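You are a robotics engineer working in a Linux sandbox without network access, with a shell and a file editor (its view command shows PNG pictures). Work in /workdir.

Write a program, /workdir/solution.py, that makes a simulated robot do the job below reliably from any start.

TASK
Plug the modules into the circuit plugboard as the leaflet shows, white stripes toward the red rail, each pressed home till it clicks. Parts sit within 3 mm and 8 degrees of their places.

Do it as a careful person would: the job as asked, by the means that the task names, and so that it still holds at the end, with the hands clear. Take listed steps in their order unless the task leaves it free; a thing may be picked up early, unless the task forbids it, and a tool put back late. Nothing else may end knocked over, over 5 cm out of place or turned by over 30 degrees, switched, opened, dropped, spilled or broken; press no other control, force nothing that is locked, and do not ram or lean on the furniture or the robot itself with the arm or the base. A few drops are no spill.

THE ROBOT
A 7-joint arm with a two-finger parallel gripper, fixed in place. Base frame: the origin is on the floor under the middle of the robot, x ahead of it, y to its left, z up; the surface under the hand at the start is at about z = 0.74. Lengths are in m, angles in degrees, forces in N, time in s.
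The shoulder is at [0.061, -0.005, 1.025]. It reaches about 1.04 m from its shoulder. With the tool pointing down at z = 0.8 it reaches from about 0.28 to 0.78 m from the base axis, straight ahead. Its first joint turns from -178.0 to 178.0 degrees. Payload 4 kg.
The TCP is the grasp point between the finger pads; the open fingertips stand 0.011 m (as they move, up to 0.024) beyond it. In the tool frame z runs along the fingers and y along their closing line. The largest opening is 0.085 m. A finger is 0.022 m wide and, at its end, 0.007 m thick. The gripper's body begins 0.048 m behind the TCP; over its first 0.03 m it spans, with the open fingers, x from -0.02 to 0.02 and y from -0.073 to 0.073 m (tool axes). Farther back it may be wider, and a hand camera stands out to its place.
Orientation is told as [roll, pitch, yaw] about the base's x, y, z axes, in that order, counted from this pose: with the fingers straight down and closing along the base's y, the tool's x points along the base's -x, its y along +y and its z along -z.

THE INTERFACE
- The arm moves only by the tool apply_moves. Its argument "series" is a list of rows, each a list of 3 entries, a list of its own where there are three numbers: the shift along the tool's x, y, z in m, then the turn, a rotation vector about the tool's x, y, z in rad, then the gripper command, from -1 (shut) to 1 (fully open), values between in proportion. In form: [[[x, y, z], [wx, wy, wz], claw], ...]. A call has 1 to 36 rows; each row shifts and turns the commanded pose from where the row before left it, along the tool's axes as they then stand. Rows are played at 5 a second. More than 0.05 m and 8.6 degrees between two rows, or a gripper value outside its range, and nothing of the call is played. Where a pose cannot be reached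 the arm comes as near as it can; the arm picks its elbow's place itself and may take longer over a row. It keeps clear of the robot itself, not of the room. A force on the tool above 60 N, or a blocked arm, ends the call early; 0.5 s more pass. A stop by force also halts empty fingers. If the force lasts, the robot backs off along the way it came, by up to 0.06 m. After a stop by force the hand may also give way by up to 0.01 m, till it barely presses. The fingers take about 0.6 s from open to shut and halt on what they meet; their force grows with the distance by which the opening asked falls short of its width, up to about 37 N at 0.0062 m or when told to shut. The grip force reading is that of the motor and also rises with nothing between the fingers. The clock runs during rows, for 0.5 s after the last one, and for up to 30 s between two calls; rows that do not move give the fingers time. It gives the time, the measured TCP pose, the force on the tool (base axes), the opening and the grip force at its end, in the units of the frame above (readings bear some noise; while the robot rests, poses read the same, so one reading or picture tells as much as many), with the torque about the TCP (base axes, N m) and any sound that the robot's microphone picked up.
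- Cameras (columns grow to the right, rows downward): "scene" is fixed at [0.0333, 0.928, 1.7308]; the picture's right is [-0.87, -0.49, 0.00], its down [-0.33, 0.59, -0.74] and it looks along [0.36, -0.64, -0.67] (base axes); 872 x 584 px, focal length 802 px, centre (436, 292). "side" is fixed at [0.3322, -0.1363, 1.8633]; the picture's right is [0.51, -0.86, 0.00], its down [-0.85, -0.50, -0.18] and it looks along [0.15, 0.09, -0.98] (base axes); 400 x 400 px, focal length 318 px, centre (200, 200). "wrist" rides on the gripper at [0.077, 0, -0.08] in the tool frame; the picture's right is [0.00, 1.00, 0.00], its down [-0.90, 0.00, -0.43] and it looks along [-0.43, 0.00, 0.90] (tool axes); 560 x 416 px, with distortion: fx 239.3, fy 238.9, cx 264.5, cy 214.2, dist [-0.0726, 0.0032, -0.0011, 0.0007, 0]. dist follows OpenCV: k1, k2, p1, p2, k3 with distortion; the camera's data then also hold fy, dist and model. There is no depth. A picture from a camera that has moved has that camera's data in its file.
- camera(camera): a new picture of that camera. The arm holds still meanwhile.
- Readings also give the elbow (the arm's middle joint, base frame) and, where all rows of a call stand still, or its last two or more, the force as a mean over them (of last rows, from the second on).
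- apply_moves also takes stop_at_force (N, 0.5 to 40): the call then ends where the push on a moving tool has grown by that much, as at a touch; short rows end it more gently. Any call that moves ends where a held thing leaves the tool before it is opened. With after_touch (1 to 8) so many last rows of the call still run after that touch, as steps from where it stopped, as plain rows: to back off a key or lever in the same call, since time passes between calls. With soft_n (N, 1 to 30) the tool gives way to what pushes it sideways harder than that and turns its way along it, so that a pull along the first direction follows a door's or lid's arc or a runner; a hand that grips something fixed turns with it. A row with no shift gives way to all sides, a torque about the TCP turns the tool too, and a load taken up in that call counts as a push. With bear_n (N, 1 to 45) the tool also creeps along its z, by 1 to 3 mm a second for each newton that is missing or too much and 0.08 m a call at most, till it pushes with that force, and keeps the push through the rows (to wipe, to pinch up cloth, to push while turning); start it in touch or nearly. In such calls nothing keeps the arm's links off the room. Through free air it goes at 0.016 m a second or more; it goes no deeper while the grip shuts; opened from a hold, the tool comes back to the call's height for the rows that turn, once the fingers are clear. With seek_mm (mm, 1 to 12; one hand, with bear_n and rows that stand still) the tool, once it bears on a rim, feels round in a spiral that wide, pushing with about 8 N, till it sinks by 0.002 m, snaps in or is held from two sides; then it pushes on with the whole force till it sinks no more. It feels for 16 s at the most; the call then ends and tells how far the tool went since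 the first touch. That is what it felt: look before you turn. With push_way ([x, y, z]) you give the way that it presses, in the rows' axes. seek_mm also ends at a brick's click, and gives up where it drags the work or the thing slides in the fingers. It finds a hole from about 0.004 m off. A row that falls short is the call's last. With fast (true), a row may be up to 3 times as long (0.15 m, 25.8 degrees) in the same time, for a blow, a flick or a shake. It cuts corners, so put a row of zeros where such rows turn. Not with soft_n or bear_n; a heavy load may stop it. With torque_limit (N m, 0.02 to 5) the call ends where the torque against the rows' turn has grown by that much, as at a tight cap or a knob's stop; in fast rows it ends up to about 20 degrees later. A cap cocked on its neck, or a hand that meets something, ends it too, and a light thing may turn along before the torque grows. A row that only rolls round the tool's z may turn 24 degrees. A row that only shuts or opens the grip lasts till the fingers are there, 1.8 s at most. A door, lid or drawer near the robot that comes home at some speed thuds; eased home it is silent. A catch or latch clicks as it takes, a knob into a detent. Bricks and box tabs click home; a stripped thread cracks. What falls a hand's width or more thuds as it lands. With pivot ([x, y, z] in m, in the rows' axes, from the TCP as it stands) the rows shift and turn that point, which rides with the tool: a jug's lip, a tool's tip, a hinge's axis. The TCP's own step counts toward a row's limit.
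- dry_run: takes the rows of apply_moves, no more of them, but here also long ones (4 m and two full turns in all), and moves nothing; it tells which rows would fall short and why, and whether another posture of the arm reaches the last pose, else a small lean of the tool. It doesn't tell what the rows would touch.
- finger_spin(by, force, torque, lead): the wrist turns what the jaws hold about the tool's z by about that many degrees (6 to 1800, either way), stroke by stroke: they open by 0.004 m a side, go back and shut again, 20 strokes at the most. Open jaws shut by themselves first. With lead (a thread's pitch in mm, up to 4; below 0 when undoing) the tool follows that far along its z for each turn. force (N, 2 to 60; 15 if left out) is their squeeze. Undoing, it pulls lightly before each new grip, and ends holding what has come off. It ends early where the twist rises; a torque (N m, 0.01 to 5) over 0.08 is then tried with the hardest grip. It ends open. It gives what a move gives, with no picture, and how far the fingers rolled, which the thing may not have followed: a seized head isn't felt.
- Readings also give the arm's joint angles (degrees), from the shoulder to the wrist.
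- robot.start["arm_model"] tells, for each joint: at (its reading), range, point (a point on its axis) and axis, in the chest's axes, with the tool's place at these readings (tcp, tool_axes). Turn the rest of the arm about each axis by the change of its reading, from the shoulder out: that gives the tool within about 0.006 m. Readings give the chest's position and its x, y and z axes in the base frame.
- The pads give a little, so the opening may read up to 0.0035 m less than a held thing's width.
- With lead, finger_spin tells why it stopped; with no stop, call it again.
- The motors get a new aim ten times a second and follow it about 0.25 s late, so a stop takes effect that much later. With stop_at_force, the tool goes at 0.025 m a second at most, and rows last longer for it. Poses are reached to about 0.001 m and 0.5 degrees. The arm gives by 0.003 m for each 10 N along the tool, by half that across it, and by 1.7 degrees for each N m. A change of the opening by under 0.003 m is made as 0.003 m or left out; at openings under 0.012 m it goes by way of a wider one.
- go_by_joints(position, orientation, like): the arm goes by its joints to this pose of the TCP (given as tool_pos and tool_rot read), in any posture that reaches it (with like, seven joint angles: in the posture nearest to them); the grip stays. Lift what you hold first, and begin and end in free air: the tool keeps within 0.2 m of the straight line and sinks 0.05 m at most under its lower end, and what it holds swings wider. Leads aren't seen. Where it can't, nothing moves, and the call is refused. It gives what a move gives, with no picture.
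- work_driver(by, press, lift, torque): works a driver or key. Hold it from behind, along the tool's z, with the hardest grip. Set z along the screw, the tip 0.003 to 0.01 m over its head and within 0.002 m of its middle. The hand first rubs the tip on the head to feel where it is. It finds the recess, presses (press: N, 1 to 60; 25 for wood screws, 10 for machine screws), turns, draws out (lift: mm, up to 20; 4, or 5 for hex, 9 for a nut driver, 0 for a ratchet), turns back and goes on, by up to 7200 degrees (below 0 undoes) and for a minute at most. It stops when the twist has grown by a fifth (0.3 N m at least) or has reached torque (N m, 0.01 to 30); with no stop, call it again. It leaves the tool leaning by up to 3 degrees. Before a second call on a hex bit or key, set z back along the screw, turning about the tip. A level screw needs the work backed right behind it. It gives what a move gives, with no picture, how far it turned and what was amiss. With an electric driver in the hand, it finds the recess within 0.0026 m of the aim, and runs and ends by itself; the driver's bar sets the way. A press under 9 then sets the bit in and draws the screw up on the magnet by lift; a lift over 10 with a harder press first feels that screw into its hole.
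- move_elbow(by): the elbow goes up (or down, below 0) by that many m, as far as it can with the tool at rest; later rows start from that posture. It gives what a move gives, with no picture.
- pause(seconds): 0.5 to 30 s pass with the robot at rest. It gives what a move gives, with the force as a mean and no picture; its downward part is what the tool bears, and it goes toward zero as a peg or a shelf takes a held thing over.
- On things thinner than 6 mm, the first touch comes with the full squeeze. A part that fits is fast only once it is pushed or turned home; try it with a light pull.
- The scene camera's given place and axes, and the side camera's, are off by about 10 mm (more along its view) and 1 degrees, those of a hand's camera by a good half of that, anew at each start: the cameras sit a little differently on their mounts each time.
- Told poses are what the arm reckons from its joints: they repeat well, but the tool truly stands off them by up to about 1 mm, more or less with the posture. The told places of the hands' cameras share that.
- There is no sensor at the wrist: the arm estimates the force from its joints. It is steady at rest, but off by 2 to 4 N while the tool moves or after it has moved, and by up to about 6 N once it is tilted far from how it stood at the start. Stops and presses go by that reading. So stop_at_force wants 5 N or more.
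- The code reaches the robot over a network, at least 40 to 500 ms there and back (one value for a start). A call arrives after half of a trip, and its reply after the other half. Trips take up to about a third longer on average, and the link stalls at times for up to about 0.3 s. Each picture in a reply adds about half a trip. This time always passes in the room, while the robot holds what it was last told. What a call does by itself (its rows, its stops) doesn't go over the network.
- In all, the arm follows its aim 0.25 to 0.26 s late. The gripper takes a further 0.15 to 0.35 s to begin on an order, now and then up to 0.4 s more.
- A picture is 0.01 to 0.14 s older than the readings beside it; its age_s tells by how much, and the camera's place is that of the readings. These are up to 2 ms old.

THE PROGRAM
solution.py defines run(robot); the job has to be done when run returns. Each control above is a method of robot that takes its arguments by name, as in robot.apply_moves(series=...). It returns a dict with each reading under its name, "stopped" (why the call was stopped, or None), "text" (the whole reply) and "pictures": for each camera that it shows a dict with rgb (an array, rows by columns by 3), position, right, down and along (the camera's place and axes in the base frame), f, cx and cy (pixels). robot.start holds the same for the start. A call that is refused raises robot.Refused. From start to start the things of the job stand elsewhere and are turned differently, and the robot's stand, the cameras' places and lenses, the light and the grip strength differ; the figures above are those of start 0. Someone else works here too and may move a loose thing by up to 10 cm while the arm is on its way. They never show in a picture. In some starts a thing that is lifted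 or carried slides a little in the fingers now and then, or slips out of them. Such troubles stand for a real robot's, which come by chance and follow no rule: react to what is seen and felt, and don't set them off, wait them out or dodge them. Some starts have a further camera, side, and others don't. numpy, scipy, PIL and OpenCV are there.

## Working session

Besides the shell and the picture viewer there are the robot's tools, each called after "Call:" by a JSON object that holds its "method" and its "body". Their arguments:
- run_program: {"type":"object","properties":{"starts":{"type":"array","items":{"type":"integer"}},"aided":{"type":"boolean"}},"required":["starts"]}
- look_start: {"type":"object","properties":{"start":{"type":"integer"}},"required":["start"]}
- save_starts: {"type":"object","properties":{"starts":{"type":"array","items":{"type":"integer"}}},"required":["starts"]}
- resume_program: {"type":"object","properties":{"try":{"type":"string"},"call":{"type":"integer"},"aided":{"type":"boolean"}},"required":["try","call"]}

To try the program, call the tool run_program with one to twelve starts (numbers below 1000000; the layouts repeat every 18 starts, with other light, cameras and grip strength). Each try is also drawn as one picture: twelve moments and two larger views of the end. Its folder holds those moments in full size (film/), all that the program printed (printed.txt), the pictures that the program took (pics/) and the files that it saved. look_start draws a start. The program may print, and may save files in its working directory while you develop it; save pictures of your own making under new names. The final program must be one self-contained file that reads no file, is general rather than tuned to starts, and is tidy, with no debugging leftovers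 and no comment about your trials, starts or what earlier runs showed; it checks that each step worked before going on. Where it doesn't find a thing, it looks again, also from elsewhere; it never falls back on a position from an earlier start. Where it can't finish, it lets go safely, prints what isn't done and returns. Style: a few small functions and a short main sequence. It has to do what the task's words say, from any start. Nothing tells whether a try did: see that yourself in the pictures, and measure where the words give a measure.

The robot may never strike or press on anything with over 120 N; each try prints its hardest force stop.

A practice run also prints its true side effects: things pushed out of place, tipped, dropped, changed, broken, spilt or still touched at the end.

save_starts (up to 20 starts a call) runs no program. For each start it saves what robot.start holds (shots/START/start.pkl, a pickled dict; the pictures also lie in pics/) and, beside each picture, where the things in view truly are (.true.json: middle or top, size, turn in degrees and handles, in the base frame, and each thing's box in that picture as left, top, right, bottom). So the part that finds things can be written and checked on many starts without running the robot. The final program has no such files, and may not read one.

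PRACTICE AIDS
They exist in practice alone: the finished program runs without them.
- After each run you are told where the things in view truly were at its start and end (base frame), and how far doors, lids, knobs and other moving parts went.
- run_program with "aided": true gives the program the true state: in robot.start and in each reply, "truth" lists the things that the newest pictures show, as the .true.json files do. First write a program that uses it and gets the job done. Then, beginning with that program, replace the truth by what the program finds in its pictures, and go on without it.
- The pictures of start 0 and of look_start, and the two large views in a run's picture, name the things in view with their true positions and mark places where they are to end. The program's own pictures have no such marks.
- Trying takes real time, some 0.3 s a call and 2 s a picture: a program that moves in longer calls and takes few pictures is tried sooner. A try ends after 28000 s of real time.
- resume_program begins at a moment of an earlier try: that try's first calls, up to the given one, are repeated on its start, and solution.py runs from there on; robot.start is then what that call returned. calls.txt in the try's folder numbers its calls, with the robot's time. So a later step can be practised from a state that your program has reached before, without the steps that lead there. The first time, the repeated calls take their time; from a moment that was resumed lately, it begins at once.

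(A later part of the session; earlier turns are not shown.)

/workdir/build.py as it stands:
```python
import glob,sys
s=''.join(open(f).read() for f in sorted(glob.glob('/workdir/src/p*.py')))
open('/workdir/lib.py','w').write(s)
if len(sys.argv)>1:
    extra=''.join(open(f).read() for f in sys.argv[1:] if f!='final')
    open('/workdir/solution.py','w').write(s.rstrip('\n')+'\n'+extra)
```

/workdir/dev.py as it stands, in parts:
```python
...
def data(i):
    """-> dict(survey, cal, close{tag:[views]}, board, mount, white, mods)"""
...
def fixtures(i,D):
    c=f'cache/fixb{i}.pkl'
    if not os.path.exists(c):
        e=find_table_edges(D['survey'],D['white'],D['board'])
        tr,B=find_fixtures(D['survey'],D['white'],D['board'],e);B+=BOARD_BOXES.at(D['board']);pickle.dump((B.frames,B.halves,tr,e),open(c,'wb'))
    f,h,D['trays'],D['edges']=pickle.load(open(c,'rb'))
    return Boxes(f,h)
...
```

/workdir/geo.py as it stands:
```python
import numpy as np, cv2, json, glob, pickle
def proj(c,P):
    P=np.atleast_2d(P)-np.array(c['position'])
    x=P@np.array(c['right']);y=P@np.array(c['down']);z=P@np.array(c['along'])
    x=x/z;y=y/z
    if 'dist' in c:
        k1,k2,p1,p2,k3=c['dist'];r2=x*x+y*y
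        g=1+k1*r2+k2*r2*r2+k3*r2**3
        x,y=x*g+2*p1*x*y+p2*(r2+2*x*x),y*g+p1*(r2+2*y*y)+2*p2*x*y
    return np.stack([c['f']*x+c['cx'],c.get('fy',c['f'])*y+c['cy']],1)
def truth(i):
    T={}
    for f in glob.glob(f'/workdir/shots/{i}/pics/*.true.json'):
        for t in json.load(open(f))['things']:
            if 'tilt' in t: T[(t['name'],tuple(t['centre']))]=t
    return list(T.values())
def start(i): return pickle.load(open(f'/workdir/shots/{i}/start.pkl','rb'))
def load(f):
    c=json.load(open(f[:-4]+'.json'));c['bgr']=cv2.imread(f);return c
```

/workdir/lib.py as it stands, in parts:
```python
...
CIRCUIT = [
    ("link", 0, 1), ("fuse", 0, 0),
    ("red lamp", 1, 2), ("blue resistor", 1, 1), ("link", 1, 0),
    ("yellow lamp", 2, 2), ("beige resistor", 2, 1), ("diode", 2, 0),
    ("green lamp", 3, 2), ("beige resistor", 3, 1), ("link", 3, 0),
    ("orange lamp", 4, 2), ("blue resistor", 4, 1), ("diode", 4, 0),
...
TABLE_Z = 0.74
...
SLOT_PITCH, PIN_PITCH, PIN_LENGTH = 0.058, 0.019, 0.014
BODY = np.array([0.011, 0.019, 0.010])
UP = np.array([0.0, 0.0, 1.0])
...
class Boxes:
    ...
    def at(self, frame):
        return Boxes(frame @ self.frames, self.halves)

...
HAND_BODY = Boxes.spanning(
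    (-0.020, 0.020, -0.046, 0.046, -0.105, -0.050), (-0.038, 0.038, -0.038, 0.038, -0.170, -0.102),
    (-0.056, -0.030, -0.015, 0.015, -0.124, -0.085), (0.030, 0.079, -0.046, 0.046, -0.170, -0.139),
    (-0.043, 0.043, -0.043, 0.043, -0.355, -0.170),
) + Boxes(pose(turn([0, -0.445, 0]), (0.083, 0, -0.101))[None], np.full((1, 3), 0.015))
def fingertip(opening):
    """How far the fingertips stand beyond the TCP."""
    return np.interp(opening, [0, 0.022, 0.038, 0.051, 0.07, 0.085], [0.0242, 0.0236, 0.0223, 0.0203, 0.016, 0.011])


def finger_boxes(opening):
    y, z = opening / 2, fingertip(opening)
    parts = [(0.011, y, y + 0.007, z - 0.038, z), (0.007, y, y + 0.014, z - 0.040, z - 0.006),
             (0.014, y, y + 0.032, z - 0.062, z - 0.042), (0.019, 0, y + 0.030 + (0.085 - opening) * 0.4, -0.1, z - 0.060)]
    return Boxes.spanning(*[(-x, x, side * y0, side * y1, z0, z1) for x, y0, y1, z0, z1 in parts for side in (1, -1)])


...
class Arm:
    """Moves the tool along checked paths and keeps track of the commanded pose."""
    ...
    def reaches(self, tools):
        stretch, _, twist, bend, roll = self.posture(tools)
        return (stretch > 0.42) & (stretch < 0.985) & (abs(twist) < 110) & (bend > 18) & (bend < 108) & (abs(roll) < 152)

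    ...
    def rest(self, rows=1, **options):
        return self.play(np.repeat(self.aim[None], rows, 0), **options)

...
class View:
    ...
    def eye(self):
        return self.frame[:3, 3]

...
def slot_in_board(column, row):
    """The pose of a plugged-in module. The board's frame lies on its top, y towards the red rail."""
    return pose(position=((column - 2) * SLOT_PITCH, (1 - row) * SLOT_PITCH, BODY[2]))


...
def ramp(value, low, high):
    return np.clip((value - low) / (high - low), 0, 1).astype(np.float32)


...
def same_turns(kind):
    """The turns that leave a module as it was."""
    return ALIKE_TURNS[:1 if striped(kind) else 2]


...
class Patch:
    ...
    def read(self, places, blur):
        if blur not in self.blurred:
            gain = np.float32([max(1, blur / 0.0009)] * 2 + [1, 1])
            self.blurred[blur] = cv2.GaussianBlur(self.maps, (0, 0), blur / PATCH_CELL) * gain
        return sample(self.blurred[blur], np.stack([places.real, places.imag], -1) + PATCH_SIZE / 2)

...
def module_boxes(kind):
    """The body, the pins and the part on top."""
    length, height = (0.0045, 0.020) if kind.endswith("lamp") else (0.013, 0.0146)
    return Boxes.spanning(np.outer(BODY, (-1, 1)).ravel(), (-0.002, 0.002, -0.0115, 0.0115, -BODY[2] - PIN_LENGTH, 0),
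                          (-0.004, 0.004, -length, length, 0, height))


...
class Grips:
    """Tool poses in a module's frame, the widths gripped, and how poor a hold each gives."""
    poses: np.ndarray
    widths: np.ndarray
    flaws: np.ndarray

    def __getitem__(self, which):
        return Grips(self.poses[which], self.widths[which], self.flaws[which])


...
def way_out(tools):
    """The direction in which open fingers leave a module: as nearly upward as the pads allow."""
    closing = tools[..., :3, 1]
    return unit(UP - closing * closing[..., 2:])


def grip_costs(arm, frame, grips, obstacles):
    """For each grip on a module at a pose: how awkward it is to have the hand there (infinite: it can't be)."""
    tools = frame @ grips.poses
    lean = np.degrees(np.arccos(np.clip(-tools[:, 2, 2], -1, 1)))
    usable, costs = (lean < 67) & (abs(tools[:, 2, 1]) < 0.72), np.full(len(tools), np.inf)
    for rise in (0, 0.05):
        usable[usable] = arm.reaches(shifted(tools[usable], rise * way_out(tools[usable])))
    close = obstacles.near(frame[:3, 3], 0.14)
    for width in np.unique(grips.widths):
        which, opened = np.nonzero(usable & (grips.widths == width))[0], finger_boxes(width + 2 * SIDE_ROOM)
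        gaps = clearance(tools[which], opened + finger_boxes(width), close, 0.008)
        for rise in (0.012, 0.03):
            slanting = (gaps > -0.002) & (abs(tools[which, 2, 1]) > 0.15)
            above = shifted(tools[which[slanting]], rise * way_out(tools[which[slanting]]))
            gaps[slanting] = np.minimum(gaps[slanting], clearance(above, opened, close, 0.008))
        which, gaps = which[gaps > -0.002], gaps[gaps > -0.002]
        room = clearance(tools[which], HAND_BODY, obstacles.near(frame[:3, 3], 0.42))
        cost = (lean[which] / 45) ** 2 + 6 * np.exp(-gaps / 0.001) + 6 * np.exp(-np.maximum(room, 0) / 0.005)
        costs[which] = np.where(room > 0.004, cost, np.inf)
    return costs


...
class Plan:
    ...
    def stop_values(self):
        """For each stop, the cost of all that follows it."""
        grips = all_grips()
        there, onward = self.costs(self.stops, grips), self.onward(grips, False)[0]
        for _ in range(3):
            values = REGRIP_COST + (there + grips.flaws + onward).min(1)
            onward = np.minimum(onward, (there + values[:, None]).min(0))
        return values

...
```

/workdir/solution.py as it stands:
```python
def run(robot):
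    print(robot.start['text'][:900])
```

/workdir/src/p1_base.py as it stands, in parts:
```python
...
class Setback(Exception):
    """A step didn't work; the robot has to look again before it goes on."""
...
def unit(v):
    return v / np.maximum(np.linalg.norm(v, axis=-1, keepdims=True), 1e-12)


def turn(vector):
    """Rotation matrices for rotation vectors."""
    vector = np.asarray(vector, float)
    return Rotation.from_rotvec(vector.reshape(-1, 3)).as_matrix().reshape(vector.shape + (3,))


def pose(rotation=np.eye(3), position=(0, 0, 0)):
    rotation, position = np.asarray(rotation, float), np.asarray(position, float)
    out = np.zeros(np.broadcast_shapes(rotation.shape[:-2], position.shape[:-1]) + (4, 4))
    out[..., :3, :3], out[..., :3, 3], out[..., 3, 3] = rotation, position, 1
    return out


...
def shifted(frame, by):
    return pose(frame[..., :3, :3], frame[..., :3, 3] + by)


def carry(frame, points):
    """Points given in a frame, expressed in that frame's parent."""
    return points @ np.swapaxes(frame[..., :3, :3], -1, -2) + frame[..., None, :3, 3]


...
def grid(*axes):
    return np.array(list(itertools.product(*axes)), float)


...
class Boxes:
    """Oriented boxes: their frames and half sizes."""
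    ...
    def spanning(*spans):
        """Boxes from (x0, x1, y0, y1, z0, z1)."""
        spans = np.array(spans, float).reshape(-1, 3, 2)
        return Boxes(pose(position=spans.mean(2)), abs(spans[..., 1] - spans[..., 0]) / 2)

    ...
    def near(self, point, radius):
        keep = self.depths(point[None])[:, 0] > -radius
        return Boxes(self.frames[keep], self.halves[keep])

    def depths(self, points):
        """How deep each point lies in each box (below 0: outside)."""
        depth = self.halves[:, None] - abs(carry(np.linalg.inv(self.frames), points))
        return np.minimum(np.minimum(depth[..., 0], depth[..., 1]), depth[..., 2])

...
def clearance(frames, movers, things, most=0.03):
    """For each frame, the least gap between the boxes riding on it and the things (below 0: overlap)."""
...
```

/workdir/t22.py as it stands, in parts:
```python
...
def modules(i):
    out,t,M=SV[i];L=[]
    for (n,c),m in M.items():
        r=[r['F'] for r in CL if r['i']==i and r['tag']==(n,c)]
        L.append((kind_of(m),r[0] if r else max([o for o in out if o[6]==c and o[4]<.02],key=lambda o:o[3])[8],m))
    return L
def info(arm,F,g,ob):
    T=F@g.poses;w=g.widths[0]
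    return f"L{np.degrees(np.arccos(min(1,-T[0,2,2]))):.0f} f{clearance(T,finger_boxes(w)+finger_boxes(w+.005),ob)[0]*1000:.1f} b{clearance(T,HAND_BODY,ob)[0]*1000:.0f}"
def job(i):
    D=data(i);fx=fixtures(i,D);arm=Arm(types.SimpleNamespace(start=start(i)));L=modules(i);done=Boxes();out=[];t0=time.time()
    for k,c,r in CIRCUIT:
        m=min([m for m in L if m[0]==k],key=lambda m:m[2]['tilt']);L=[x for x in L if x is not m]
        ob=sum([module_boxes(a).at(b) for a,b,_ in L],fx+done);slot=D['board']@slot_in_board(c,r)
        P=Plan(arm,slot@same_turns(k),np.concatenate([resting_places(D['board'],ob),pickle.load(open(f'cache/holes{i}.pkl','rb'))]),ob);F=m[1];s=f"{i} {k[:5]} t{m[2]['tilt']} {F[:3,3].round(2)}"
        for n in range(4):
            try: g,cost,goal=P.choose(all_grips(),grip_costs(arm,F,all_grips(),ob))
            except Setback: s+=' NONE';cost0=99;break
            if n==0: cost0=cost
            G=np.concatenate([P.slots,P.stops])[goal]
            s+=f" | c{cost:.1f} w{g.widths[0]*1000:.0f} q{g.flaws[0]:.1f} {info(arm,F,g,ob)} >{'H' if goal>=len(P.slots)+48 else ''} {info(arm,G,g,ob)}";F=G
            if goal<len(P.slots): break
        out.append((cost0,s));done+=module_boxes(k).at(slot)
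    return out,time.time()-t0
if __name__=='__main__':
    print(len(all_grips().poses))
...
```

View /workdir/v/a.png

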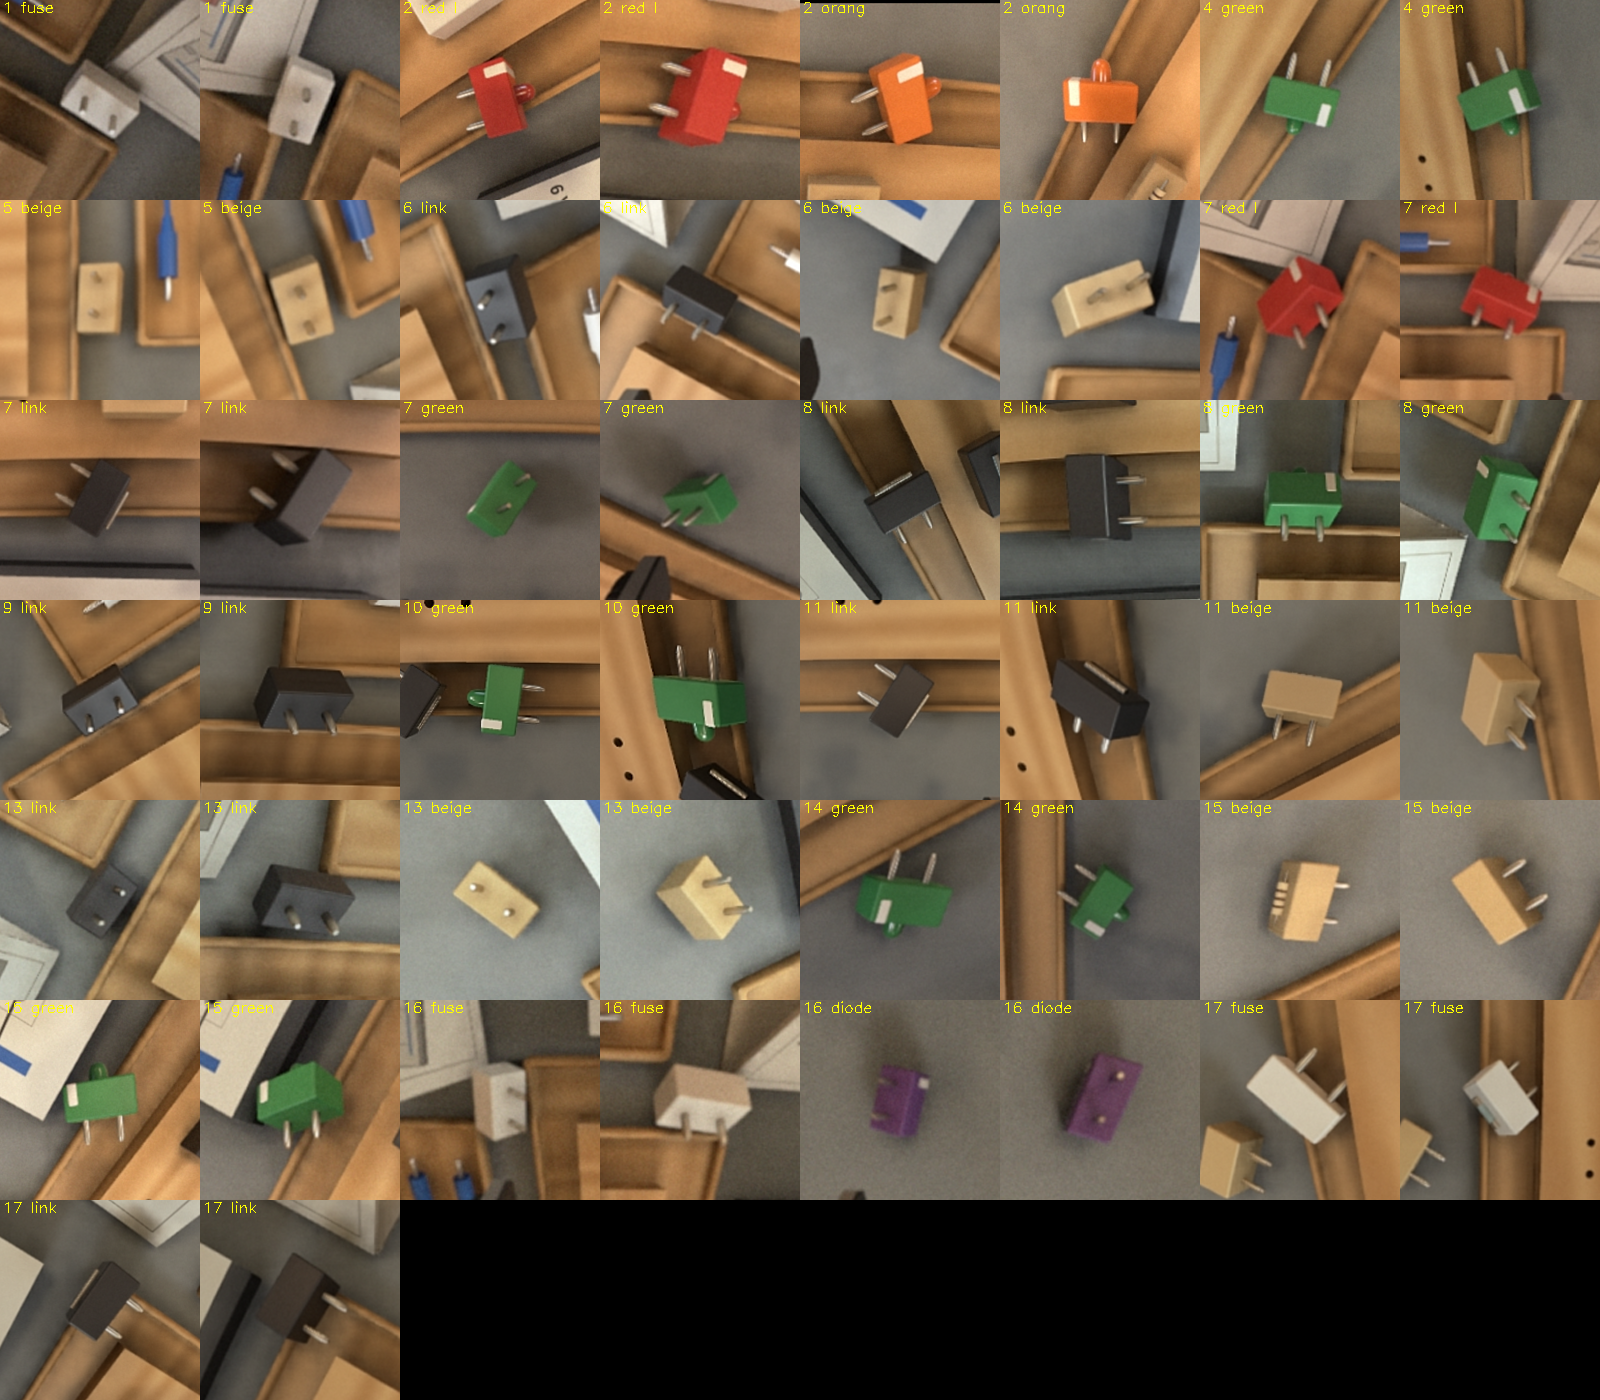

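```bash
cd /workdir && cat > src/p6_plan.py <<'E'


# ---------------------------------------------------------------- choosing grips

SIDE_ROOM, HOVER = 0.0025, 0.035
REGRIP_COST, FIRM_HOLD = 5.0, 3.0


def module_boxes(kind):
    """The body, the pins and the part on top."""
    length, height = (0.0045, 0.020) if kind.endswith("lamp") else (0.013, 0.0146)
    return Boxes.spanning(np.outer(BODY, (-1, 1)).ravel(), (-0.002, 0.002, -0.0115, 0.0115, -BODY[2] - PIN_LENGTH, 0),
                          (-0.004, 0.004, -length, length, 0, height))


@dataclass
class Grips:
    """Tool poses in a module's frame, the widths gripped, and how poor a hold each gives."""
    poses: np.ndarray
    widths: np.ndarray
    flaws: np.ndarray

    def __getitem__(self, which):
        return Grips(self.poses[which], self.widths[which], self.flaws[which])


def rated_grips(poses):
    """Judges grips by how much of the pads bears on the module, how centrally, and how squarely."""
    closing = poses[:, :3, 1]
    across = np.eye(3)[np.int32(abs(closing[:, 0]) > abs(closing[:, 1]))]
    widths = np.round(2 * abs(closing) @ BODY / 0.002) * 0.002
    ticks = grid(*[np.linspace(-0.96, 0.96, 24)] * 2)
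    face = (ticks[:, :1] * across[:, None] + ticks[:, 1:] * UP) * BODY
    in_tool = carry(np.linalg.inv(poses), face)
    padded = (abs(in_tool[..., 0]) < 0.011) & (in_tool[..., 2] < fingertip(widths)[:, None])
    area = np.maximum(padded.mean(1) * 4 * BODY[2] * (across @ BODY), 1e-6)
    off_centre = np.linalg.norm((face * padded[..., None]).sum(1), axis=1) / np.maximum(padded.sum(1), 1)
    skew = np.degrees(np.arccos(np.minimum(abs(closing).max(1), 1)))
    return Grips(poses, widths, (0.00018 / area) ** 2 + (off_centre / 0.009) ** 2 + skew / 2)


@functools.cache
def all_grips():
    """Grips across the sides or the ends, from all round, at several depths and offsets (mm); some are skewed."""
    angles = range(0, 360, 10)
    options = np.vstack([grid((0, 1), (-1, 1), angles, (-7.5, -6, -4, -2, 0, 2, 4, 7), (-8, -3, 0, 3, 8), [0]),
                         grid((0, 1), (-1, 1), angles[::2], (-3, 0, 3), [0], (-21, -14, -7, 7, 14, 21))])
    axis, side, angle, depth, offset, skew = options.T[..., None]
    closing, across = side * np.eye(3)[np.int32(axis[:, 0])], np.eye(3)[1 - np.int32(axis[:, 0])]
    fingers = np.sin(np.radians(angle)) * across - np.cos(np.radians(angle)) * UP
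    rotations = np.stack([np.cross(closing, fingers), closing, fingers], -1) @ turn(np.radians(skew) * (1, 0, 0))
    tips = fingertip(2 * abs(closing) @ BODY)[:, None]
    grips = rated_grips(pose(rotations) @ pose(position=np.hstack([offset / 1000, 0 * tips, depth / 1000 - tips])))
    return grips[grips.flaws < 14]


def way_out(tools):
    """The direction in which open fingers leave a module: as nearly upward as the pads allow."""
    closing = tools[..., :3, 1]
    return unit(UP - closing * closing[..., 2:])


def grip_costs(arm, frame, grips, obstacles):
    """For each grip on a module at a pose: how awkward it is to have the hand there (infinite: it can't be)."""
    tools = frame @ grips.poses
    lean = np.degrees(np.arccos(np.clip(-tools[:, 2, 2], -1, 1)))
    usable, costs = (lean < 63) & (abs(tools[:, 2, 1]) < 0.72), np.full(len(tools), np.inf)
    for rise in (0, HOVER):
        usable[usable] = arm.reaches(shifted(tools[usable], rise * way_out(tools[usable])))
    close = obstacles.near(frame[:3, 3], 0.14)
    for width in np.unique(grips.widths[usable]):
        which, opened = np.nonzero(usable & (grips.widths == width))[0], finger_boxes(width + 2 * SIDE_ROOM)
        gaps = clearance(tools[which], opened + finger_boxes(width), close, 0.008)
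        for rise in (0.4 * HOVER, HOVER):
            slanting = (gaps > -0.002) & (abs(tools[which, 2, 1]) > 0.15)
            above = shifted(tools[which[slanting]], rise * way_out(tools[which[slanting]]))
            gaps[slanting] = np.minimum(gaps[slanting], clearance(above, opened, close, 0.008))
        which, gaps = which[gaps > -0.002], gaps[gaps > -0.002]
        room = clearance(tools[which], HAND_BODY, obstacles.near(frame[:3, 3], 0.42))
        cost = (lean[which] / 45) ** 2 + 8 * np.exp(-gaps / 0.0012) + 10 * np.exp(-np.maximum(room, 0) / 0.006)
        costs[which] = np.where(room > 0.005, cost, np.inf)
    return costs


def resting_places(board, obstacles):
    """Poses in which to let go of a module on a clear spot before the board, and those in which it then rests.

    It is laid on a side, stood on an end, or tipped from upside down far enough to fall on its side.
    """
    spots = grid((0.44, 0.41, 0.38), board[1, 3] + np.arange(-0.3, 0.31, 0.05), [TABLE_Z + 0.004])
    room = np.minimum(-obstacles.depths(spots)[1:].max(0), 0.12)
    spot = spots[np.argmax(room - 0.1 * np.linalg.norm(spots - board[:3, 3], axis=1))] * (1, 1, 0)
    rests = [(0, 90, 0), (0, -90, 0), (90, 0, 0), (-90, 0, 0)]
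    tips = turn(np.radians([rests + [(0, 122, 0), (0, -122, 0)], rests + rests[:2]]))
    rotations = (turn(np.outer(np.radians(range(0, 360, 30)), UP))[:, None] @ tips[:, None]).reshape(2, -1, 3, 3)
    return pose(rotations, spot + (TABLE_Z + abs(rotations[..., 2, :]) @ BODY)[..., None] * UP)


def upright(frame):
    return frame[2, 2] > 0.99


class Plan:
    """The cheapest way on from a grip: to the slot, or to a stop (table or tray holes) that offers a better grip."""

    def __init__(self, arm, slots, stops, rests, obstacles):
        self.arm, self.slots, self.stops, self.rests, self.obstacles = arm, slots, stops, rests, obstacles

    def placing(self, frames, grips):
        """For each pose and grip, the cost of leaving the module there. Pins need a firm hold."""
        firmness = np.where(grips.flaws < FIRM_HOLD, grips.flaws, np.inf)
        return np.array([grip_costs(self.arm, frame, grips, self.obstacles) + (firmness if upright(frame) else 0)
                         for frame in frames])

    @functools.cached_property
    def stop_values(self):
        """For each stop, the cost of all that follows it."""
        grips = all_grips()
        taking = np.array([grip_costs(self.arm, frame, grips, self.obstacles) for frame in self.rests]) + grips.flaws
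        stopping, onward = self.placing(self.stops, grips), self.placing(self.slots, grips).min(0)
        for _ in range(3):
            values = REGRIP_COST + (taking + onward).min(1)
            onward = np.minimum(onward, (stopping + values[:, None]).min(0))
        return values

    def choose(self, grips, taking):
        """The best grip, given the cost of taking each; the pose to bring the module to, and where it will rest."""
        grips, taking = grips[np.isfinite(taking)], (taking + grips.flaws)[np.isfinite(taking)]
        costs = taking + self.placing(self.slots, grips)
        if costs.min(initial=np.inf) > taking.min(initial=np.inf) + REGRIP_COST + 2:
            costs = np.vstack([costs, taking + self.placing(self.stops, grips) + self.stop_values[:, None]])
        if not np.isfinite(costs).any():
            raise Setback("no grip leads to the slot")
        goal, grip = np.unravel_index(costs.argmin(), costs.shape)
        self.cost = costs.min()
        return grips[grip], np.concatenate([self.slots, self.stops])[goal], np.concatenate([self.slots, self.rests])[goal]
E
python3 build.py; python3 - <<'E'
s=open('/workdir/t22.py').read()
a=s.index('def info');b=s.index("if __name__")
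s=s[:a]+'''def info(arm,F,g,ob):
    T=F[None]@g.poses;w=g.widths
    return f"L{np.degrees(np.arccos(min(1,-T[0,2,2]))):.0f} f{clearance(T,finger_boxes(w)+finger_boxes(w+.005),ob)[0]*1000:.1f} b{clearance(T,HAND_BODY,ob)[0]*1000:.0f}"
def job(i):
    D=data(i);fx=fixtures(i,D);arm=Arm(types.SimpleNamespace(start=start(i)));L=modules(i);done=Boxes();out=[];t0=time.time();H=pickle.load(open(f'cache/holes{i}.pkl','rb'))
    for k,c,r in CIRCUIT:
        m=min([m for m in L if m[0]==k],key=lambda m:m[2]['tilt']);L=[x for x in L if x is not m]
        ob=sum([module_boxes(a).at(b) for a,b,_ in L],fx+done);slot=D['board']@slot_in_board(c,r)
        P=Plan(arm,slot@same_turns(k),*[np.concatenate([x,H]) for x in resting_places(D['board'],ob)],ob);F=m[1];s=f"{i} {k[:5]} t{m[2]['tilt']} {F[:3,3].round(2)}"
        for n in range(5):
            try: g,G,E=P.choose(all_grips(),grip_costs(arm,F,all_grips(),ob))
            except Setback: s+=' NONE';cost0=99;break
            if n==0: cost0=P.cost
            s+=f" | c{P.cost:.1f} w{g.widths*1000:.0f} q{g.flaws:.1f} {info(arm,F,g,ob)} >t{np.degrees(np.arccos(min(1,G[2,2]))):.0f} {info(arm,G,g,ob)}";F=E
            if np.linalg.norm(G[:3,3]-slot[:3,3])<.001: break
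        out.append((cost0,s));done+=module_boxes(k).at(slot)
    return out,time.time()-t0
'''+s[b:].replace('[:40]','[:24]')+"    print([sum(s.count('|') for c,s in o) for o,_ in R])\n"
open('/workdir/t22.py','w').write(s)
E
time timeout 560 python3 t22.py
```

```text
6768
[16, 19, 25, 15, 17, 16, 25, 21, 18, 18, 27, 18, 30, 21, 22, 18, 19, 25]
[  0 149   3   4   9   4   8  41  20  13   1]
17 fuse t78 [0.68 0.51 0.76] NONE
1 fuse t155 [0.79 0.19 0.75] | c42.1 w26 q9.0 L12 f-0.9 b30 >t122 L44 f1.1 b30 | c6.3 w38 q1.3 L30 f4.0 b30 >t0 L60 f3.1 b18
14 green t94 [ 0.67 -0.45  0.75] | c40.7 w42 q9.3 L20 f-0.7 b30 >t90 L17 f5.9 b30 | c12.0 w38 q1.3 L30 f4.0 b30 >t0 L60 f3.1 b30 | c1.1 w22 q0.4 L0 f6.0 b30 >t0 L0 f6.0 b30
2 orang t84 [0.68 0.47 0.76] | c25.2 w42 q9.3 L14 f1.5 b30 >t90 L17 f5.9 b30 | c8.2 w38 q1.7 L50 f3.9 b10 >t0 L40 f4.5 b24
3 green t80 [ 0.66 -0.42  0.76] | c24.4 w38 q8.2 L15 f0.6 b30 >t90 L0 f18.5 b30 | c5.9 w38 q1.3 L30 f4.0 b30 >t0 L60 f3.1 b28
11 link t82 [ 0.62 -0.37  0.76] | c24.2 w38 q4.3 L12 f1.3 b30 >t90 L10 f15.0 b30 | c12.0 w38 q1.3 L30 f4.0 b30 >t0 L60 f3.1 b30 | c1.1 w22 q0.4 L0 f6.0 b30 >t0 L0 f6.0 b30
2 red l t87 [0.64 0.24 0.76] | c24.0 w42 q9.3 L7 f1.4 b30 >t90 L17 f5.9 b30 | c6.9 w38 q1.3 L40 f2.0 b30 >t0 L50 f3.9 b19
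10 green t92 [ 0.62 -0.37  0.76] | c23.6 w38 q7.1 L13 f1.1 b30 >t90 L0 f18.5 b30 | c8.2 w38 q1.7 L50 f3.9 b10 >t0 L40 f4.5 b24
13 link t148 [ 0.84 -0.18  0.76] | c23.5 w42 q9.1 L30 f5.7 b30 >t122 L59 f3.6 b22 | c6.5 w38 q1.7 L40 f5.5 b30 >t0 L50 f2.9 b30
4 green t86 [ 0.69 -0.42  0.76] | c23.2 w38 q7.1 L12 f1.3 b30 >t90 L0 f18.5 b30 | c8.2 w38 q1.7 L50 f3.9 b10 >t0 L40 f4.5 b24
8 link t90 [ 0.6  -0.18  0.76] | c22.9 w42 q9.3 L7 f1.8 b30 >t90 L17 f5.9 b30 | c6.5 w38 q1.7 L40 f5.5 b30 >t0 L50 f2.9 b30
15 green t104 [ 0.57 -0.12  0.76] | c22.1 w38 q6.0 L39 f1.8 b30 >t122 L18 f12.6 b30 | c8.2 w38 q1.7 L50 f3.9 b10 >t0 L40 f4.5 b24
6 beige t159 [ 0.47 -0.13  0.75] | c20.6 w38 q3.2 L31 f0.7 b30 >t122 L48 f13.7 b24 | c5.9 w38 q1.3 L30 f4.0 b30 >t0 L60 f3.1 b28
7 link t83 [ 0.55 -0.13  0.76] | c20.4 w40 q5.5 L5 f1.1 b30 >t90 L12 f9.1 b30 | c6.3 w38 q1.3 L30 f4.0 b30 >t0 L60 f3.1 b18
10 link t82 [ 0.57 -0.37  0.76] | c18.8 w38 q4.3 L9 f1.0 b30 >t90 L10 f15.0 b30 | c5.9 w38 q1.3 L30 f4.0 b30 >t0 L60 f3.1 b28
10 link t81 [ 0.58 -0.13  0.76] | c18.5 w38 q4.5 L15 f1.6 b30 >t90 L20 f13.9 b30 | c6.3 w38 q1.3 L30 f4.0 b30 >t0 L60 f3.1 b18
4 diode t90 [0.6  0.45 0.76] | c18.3 w38 q0.8 L8 f4.2 b30 >t90 L10 f7.6 b30 | c12.0 w38 q1.3 L30 f4.0 b30 >t0 L60 f3.1 b28 | c1.1 w22 q0.4 L0 f6.0 b30 >t0 L0 f6.0 b30
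17 link t90 [ 0.81 -0.12  0.76] | c18.3 w40 q4.6 L14 f6.0 b30 >t90 L12 f6.2 b30 | c8.3 w38 q1.9 L50 f6.2 b12 >t0 L40 f2.5 b30
2 diode t90 [0.57 0.46 0.76] | c18.0 w38 q0.8 L12 f6.0 b30 >t90 L10 f7.6 b30 | c11.9 w38 q0.7 L50 f1.3 b7 >t0 L40 f1.4 b30
11 beige t108 [0.65 0.53 0.76] | c17.9 w38 q0.5 L19 f5.4 b30 >t122 L2 f10.2 b30 | c12.0 w38 q1.3 L30 f4.0 b30 >t0 L60 f3.1 b30 | c1.1 w22 q0.4 L0 f6.0 b30 >t0 L0 f6.0 b30
11 beige t90 [ 0.49 -0.12  0.76] | c17.9 w38 q0.3 L20 f6.0 b30 >t122 L12 f5.5 b30 | c12.0 w38 q1.3 L30 f4.0 b30 >t0 L60 f3.1 b26 | c1.1 w22 q0.4 L0 f6.0 b30 >t0 L0 f6.0 b30
4 link t106 [ 0.64 -0.15  0.76] | c17.8 w38 q2.0 L33 f1.9 b30 >t122 L18 f8.8 b30 | c7.6 w38 q1.3 L40 f2.0 b30 >t0 L50 f3.5 b14
12 green t90 [ 0.63 -0.33  0.75] | c17.8 w38 q0.5 L3 f6.7 b28 >t90 L0 f7.0 b30 | c12.0 w38 q1.3 L30 f4.0 b30 >t0 L60 f3.1 b28 | c1.1 w22 q0.4 L0 f6.0 b30 >t0 L0 f6.0 b30
14 beige t90 [ 0.39 -0.37  0.75] | c17.7 w38 q0.5 L0 f6.8 b30 >t90 L0 f7.0 b30 | c12.0 w38 q1.3 L30 f4.0 b30 >t0 L60 f3.1 b30 | c1.1 w22 q0.4 L0 f6.0 b30 >t0 L0 f6.0 b30
[16, 19, 21, 18, 19, 18, 19, 19, 19, 18, 20, 21, 20, 19, 20, 18, 18, 19]
real	3m10.443s
user	6m9.545s
sys	0m1.300s
```

```bash
cd /workdir && cat > t26.py <<'E'
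from t22 import *
import lib
def rated(poses):
    closing = poses[:, :3, 1]
    main=np.eye(3)[np.int32(abs(closing[:, 0]) < abs(closing[:, 1]))]
    across = np.eye(3)[np.int32(abs(closing[:, 0]) > abs(closing[:, 1]))]
    widths = np.round(2 * abs(closing) @ BODY / 0.002) * 0.002
    ticks = grid(*[np.linspace(-0.94, 0.94, 16)] * 2);A=[]
    for s in(-1,1):
        face = (ticks[:, :1] * across[:, None] + ticks[:, 1:] * UP+s*main[:,None]) * BODY
        t = carry(np.linalg.inv(poses), face)
        A.append(((abs(t[..., 0]) < 0.011) & (t[..., 2] < fingertip(widths)[:, None])).mean(1)*4 * BODY[2] * (across @ BODY))
    skew = np.degrees(np.arccos(np.minimum(abs(closing).max(1), 1)))
    return Grips(poses, widths, (0.00018 / np.maximum(np.min(A,0),1e-6)) ** 2 + skew / 2),np.min(A,0),skew
r=np.random.default_rng(0);G=all_grips();G=G[G.flaws<4];n=60000
base=G.poses[r.integers(len(G.poses),size=n)]
P=pose(turn(r.normal(size=(n,3))*.25))@base@pose(position=r.normal(size=(n,3))*[.004,0,.003])
Q,A,sk=rated(P);keep=(A>.00004)&(sk<35);Q=Q[keep];A=A[keep];sk=sk[keep]
for i,k0,t0 in((17,'fuse',78),(1,'fuse',155),(14,'green lamp',94),(2,'orange lamp',84),(2,'red lamp',87),(8,'link',90)):
    D=data(i);fx=fixtures(i,D);arm=Arm(types.SimpleNamespace(start=start(i)));L=modules(i)
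    k,F,m=[x for x in L if x[0]==k0 and x[2]['tilt']==t0][0];ob=sum([module_boxes(a).at(b) for a,b,_ in L if b is not F],fx)
    c=grip_costs(arm,F,Q,ob);print(i,k,np.isfinite(c).sum(),F[:3].round(2).tolist())
    for j in np.argsort(c+Q.flaws)[:3]: print('  ',round(c[j],1),round(A[j]*1e6),round(sk[j]),info(arm,F,Q[j],ob),Q.poses[j][:3,1].round(2),Q.poses[j][:3,2].round(2))
E
python3 t26.py
```

```text
17 fuse 270 [[0.01, -0.75, -0.66, 0.68], [0.28, -0.63, 0.72, 0.51], [-0.96, -0.19, 0.2, 0.76]]
   1.4 153 4 L18 f2.3 b30 [ 0.07  1.   -0.  ] [ 0.93 -0.07 -0.37]
   1.0 174 6 L17 f2.7 b30 [0.09 0.99 0.07] [ 0.99 -0.08 -0.1 ]
   2.0 124 5 L23 f1.9 b30 [0.08 1.   0.02] [ 0.99 -0.08  0.1 ]
1 fuse 616 [[0.9, -0.03, 0.44, 0.79], [-0.03, -1.0, -0.01, 0.19], [0.44, -0.01, -0.9, 0.75]]
   0.6 213 2 L23 f4.0 b30 [-0.03  1.    0.01] [-0.05 -0.01  1.  ]
   0.7 180 2 L20 f3.4 b30 [ 0.03  1.   -0.01] [-0.11  0.02  0.99]
   0.5 151 2 L25 f4.7 b30 [-0.03  1.   -0.02] [-0.02  0.02  1.  ]
14 green lamp 228 [[-0.04, -0.83, -0.55, 0.67], [-0.08, 0.55, -0.83, -0.45], [1.0, 0.01, -0.09, 0.75]]
   1.2 162 11 L15 f2.5 b30 [ 0.08 -0.98 -0.18] [-0.94 -0.13  0.31]
   1.1 179 13 L19 f2.7 b30 [ 0.05 -0.98 -0.21] [-0.92 -0.13  0.38]
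   1.3 225 13 L17 f2.4 b30 [-0.09  0.97  0.21] [-0.93 -0.16  0.33]
2 orange lamp 73 [[-0.02, -0.41, 0.91, 0.68], [0.2, 0.89, 0.41, 0.47], [-0.98, 0.19, 0.07, 0.76]]
   3.2 53 8 L15 f1.2 b30 [-0.14 -0.99 -0.02] [ 0.97 -0.14  0.18]
   8.4 89 22 L19 f-0.0 b30 [-0.29 -0.93  0.24] [ 0.94 -0.22  0.26]
   16.4 72 2 L20 f-0.8 b30 [-0.01 -1.    0.03] [ 0.97 -0.    0.22]
2 red lamp 152 [[-0.01, 0.25, 0.97, 0.64], [-0.23, 0.94, -0.24, 0.24], [-0.97, -0.23, 0.05, 0.76]]
   7.8 67 5 L9 f0.0 b30 [ 0.08 -1.   -0.03] [ 0.99  0.08 -0.06]
   5.7 82 17 L4 f0.4 b30 [ 0.28 -0.96 -0.05] [ 0.96  0.28 -0.01]
   11.5 95 10 L3 f-0.4 b30 [-0.17  0.99  0.03] [ 0.98  0.17 -0.04]
8 link 108 [[0.05, -0.05, 1.0, 0.6], [-0.19, -0.98, -0.03, -0.18], [0.98, -0.19, -0.06, 0.76]]
   3.0 70 14 L3 f1.2 b30 [0.24 0.97 0.02] [-0.97  0.24  0.1 ]
   6.6 103 19 L8 f0.2 b30 [ 0.33  0.94 -0.05] [-0.94  0.33  0.09]
   3.6 67 17 L6 f1.0 b30 [0.3  0.96 0.02] [-0.95  0.29  0.08]
```

```bash
cd /workdir && python3 - <<'E'
f='src/p6_plan.py'
s=open(f).read()
a=s.index('def rated_grips');b=s.index('def way_out')
s=s[:a]+'''def rated_grips(poses):
    """Judges grips by how much of each pad bears on the module, how centrally, and how squarely."""
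    closing, ticks = poses[:, :3, 1], grid(*[np.linspace(-0.9, 0.9, 10)] * 2)
    by_ends = np.int32(abs(closing[:, 1]) > abs(closing[:, 0]))
    normal, across = np.eye(3)[by_ends, None], np.eye(3)[1 - by_ends, None]
    widths, flaws = np.round(2 * abs(closing) @ BODY / 0.002) * 0.002, 0
    face = (ticks[:, :1] * across + ticks[:, 1:] * UP) * BODY
    for side in (-1, 1):
        x, _, z = carry(np.linalg.inv(poses), face + side * normal * BODY).T
        padded = (ramp(abs(x), 0.012, 0.010) * ramp(z - fingertip(widths), 0.001, -0.001)).T + 1e-6
        area = padded.mean(1) * 4 * BODY[2] * (across[:, 0] @ BODY)
        off_centre = np.linalg.norm((face * padded[..., None]).sum(1), axis=1) / padded.sum(1)
        flaws = np.maximum(flaws, (0.00018 / area) ** 2 + (off_centre / 0.009) ** 2)
    skew = np.degrees(np.arccos(np.minimum(abs(closing).max(1), 1)))
    return Grips(poses, widths, flaws + np.where(skew > 0.1, FIRM_HOLD + skew / 4, 0))


@functools.cache
def square_grips():
    """Grips across the sides or the ends, from all round, at several depths and offsets (mm)."""
    options = grid((0, 1), (-1, 1), np.radians(range(0, 360, 10)), (-7.5, -6, -4, -2, 0, 2, 4, 7), (-8, -3, 0, 3, 8))
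    axis, side, angle, depth, offset = options.T[..., None]
    closing, across = side * np.eye(3)[np.int32(axis[:, 0])], np.eye(3)[1 - np.int32(axis[:, 0])]
    fingers = np.sin(angle) * across - np.cos(angle) * UP
    broad, tips = np.cross(closing, fingers), fingertip(2 * abs(closing) @ BODY)[:, None]
    grips = rated_grips(pose(np.stack([broad, closing, fingers], -1), (depth / 1000 - tips) * fingers + offset / 1000 * broad))
    return grips[grips.flaws < 14]


@functools.cache
def all_grips():
    """The square grips and many skewed ones, which reach into tight or far places."""
    random, square = np.random.default_rng(0), square_grips()
    poses = square.poses[random.choice(np.nonzero(square.flaws < 4)[0], 40000)]
    steps = random.normal(size=(2, len(poses), 3))
    poses = pose(turn(steps[0] * 0.15)) @ poses @ pose(position=steps[1] * (0.003, 0, 0.002))
    parts = [square] + [rated_grips(part) for part in np.split(poses, 10)]
    grips = Grips(*[np.concatenate(column) for column in zip(*[(part.poses, part.widths, part.flaws) for part in parts])])
    return grips[grips.flaws < 20]


'''+s[b:]
s=s.replace('''        grips = all_grips()
        taking''','''        grips = square_grips()
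        taking''')
s=s.replace('''        grips, taking = grips[np.isfinite(taking)], (taking + grips.flaws)[np.isfinite(taking)]
''','''        best = np.argsort(taking + grips.flaws)[:min(np.isfinite(taking).sum(), 2500)]
        grips, taking = grips[best], (taking + grips.flaws)[best]
''')
open(f,'w').write(s)
E
python3 build.py; sed -i 's/\[:24\]/[:12]/' t22.py; time timeout 560 python3 t22.py
```

```text
42437
[11, 12, 18, 11, 13, 12, 16, 14, 12, 12, 17, 14, 22, 14, 16, 12, 14, 19]
[  0 149   3   4   9   4   8  41  21  13   0]
2 orang t84 [0.68 0.47 0.76] | c30.7 w38 q8.5 L18 f-0.1 b30 >t90 L10 f17.0 b30 | c8.1 w38 q1.7 L50 f3.9 b10 >t0 L40 f4.5 b24
2 red l t87 [0.64 0.24 0.76] | c28.8 w42 q12.7 L3 f0.8 b30 >t90 L13 f7.4 b30 | c6.9 w38 q1.3 L40 f2.0 b30 >t0 L50 f3.9 b19
8 link t90 [ 0.6  -0.18  0.76] | c27.0 w38 q7.6 L11 f0.0 b30 >t90 L0 f18.5 b30 | c6.5 w38 q1.7 L40 f5.5 b30 >t0 L50 f2.9 b30
14 green t94 [ 0.67 -0.45  0.75] | c25.2 w42 q7.1 L16 f3.5 b30 >t90 L21 f4.1 b30 | c12.0 w38 q1.3 L30 f4.0 b30 >t0 L60 f3.1 b30 | c1.1 w22 q0.4 L0 f6.0 b30 >t0 L0 f6.0 b30
11 link t82 [ 0.62 -0.37  0.76] | c24.2 w38 q4.3 L12 f1.3 b30 >t90 L10 f15.0 b30 | c12.0 w38 q1.3 L30 f4.0 b30 >t0 L60 f3.1 b30 | c1.1 w22 q0.4 L0 f6.0 b30 >t0 L0 f6.0 b30
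10 green t92 [ 0.62 -0.37  0.76] | c24.0 w38 q7.6 L13 f1.1 b30 >t90 L0 f18.5 b30 | c8.1 w38 q1.7 L50 f3.9 b10 >t0 L40 f4.5 b24
4 green t86 [ 0.69 -0.42  0.76] | c23.7 w38 q7.6 L12 f1.3 b30 >t90 L0 f18.5 b30 | c8.1 w38 q1.7 L50 f3.9 b10 >t0 L40 f4.5 b24
3 green t80 [ 0.66 -0.42  0.76] | c23.5 w44 q11.8 L19 f3.6 b30 >t90 L5 f6.0 b30 | c5.9 w38 q1.3 L30 f4.0 b30 >t0 L60 f3.1 b28
15 green t104 [ 0.57 -0.12  0.76] | c22.1 w38 q6.1 L39 f1.8 b30 >t122 L18 f12.6 b30 | c8.1 w38 q1.7 L50 f3.9 b10 >t0 L40 f4.5 b24
1 fuse t155 [0.79 0.19 0.75] | c21.4 w42 q8.7 L12 f4.0 b30 >t122 L43 f11.2 b30 | c6.3 w38 q1.3 L30 f4.0 b30 >t0 L60 f3.1 b18
7 link t83 [ 0.55 -0.13  0.76] | c20.6 w38 q4.3 L11 f0.6 b30 >t90 L10 f15.0 b30 | c6.3 w38 q1.3 L30 f4.0 b30 >t0 L60 f3.1 b18
6 beige t159 [ 0.47 -0.13  0.75] | c20.6 w38 q3.2 L31 f0.7 b30 >t122 L48 f13.7 b24 | c5.9 w38 q1.3 L30 f4.0 b30 >t0 L60 f3.1 b28
[16, 19, 21, 18, 19, 18, 19, 19, 19, 18, 20, 21, 20, 19, 20, 18, 18, 21]
real	2m15.588s
user	4m18.053s
sys	0m1.126s
```

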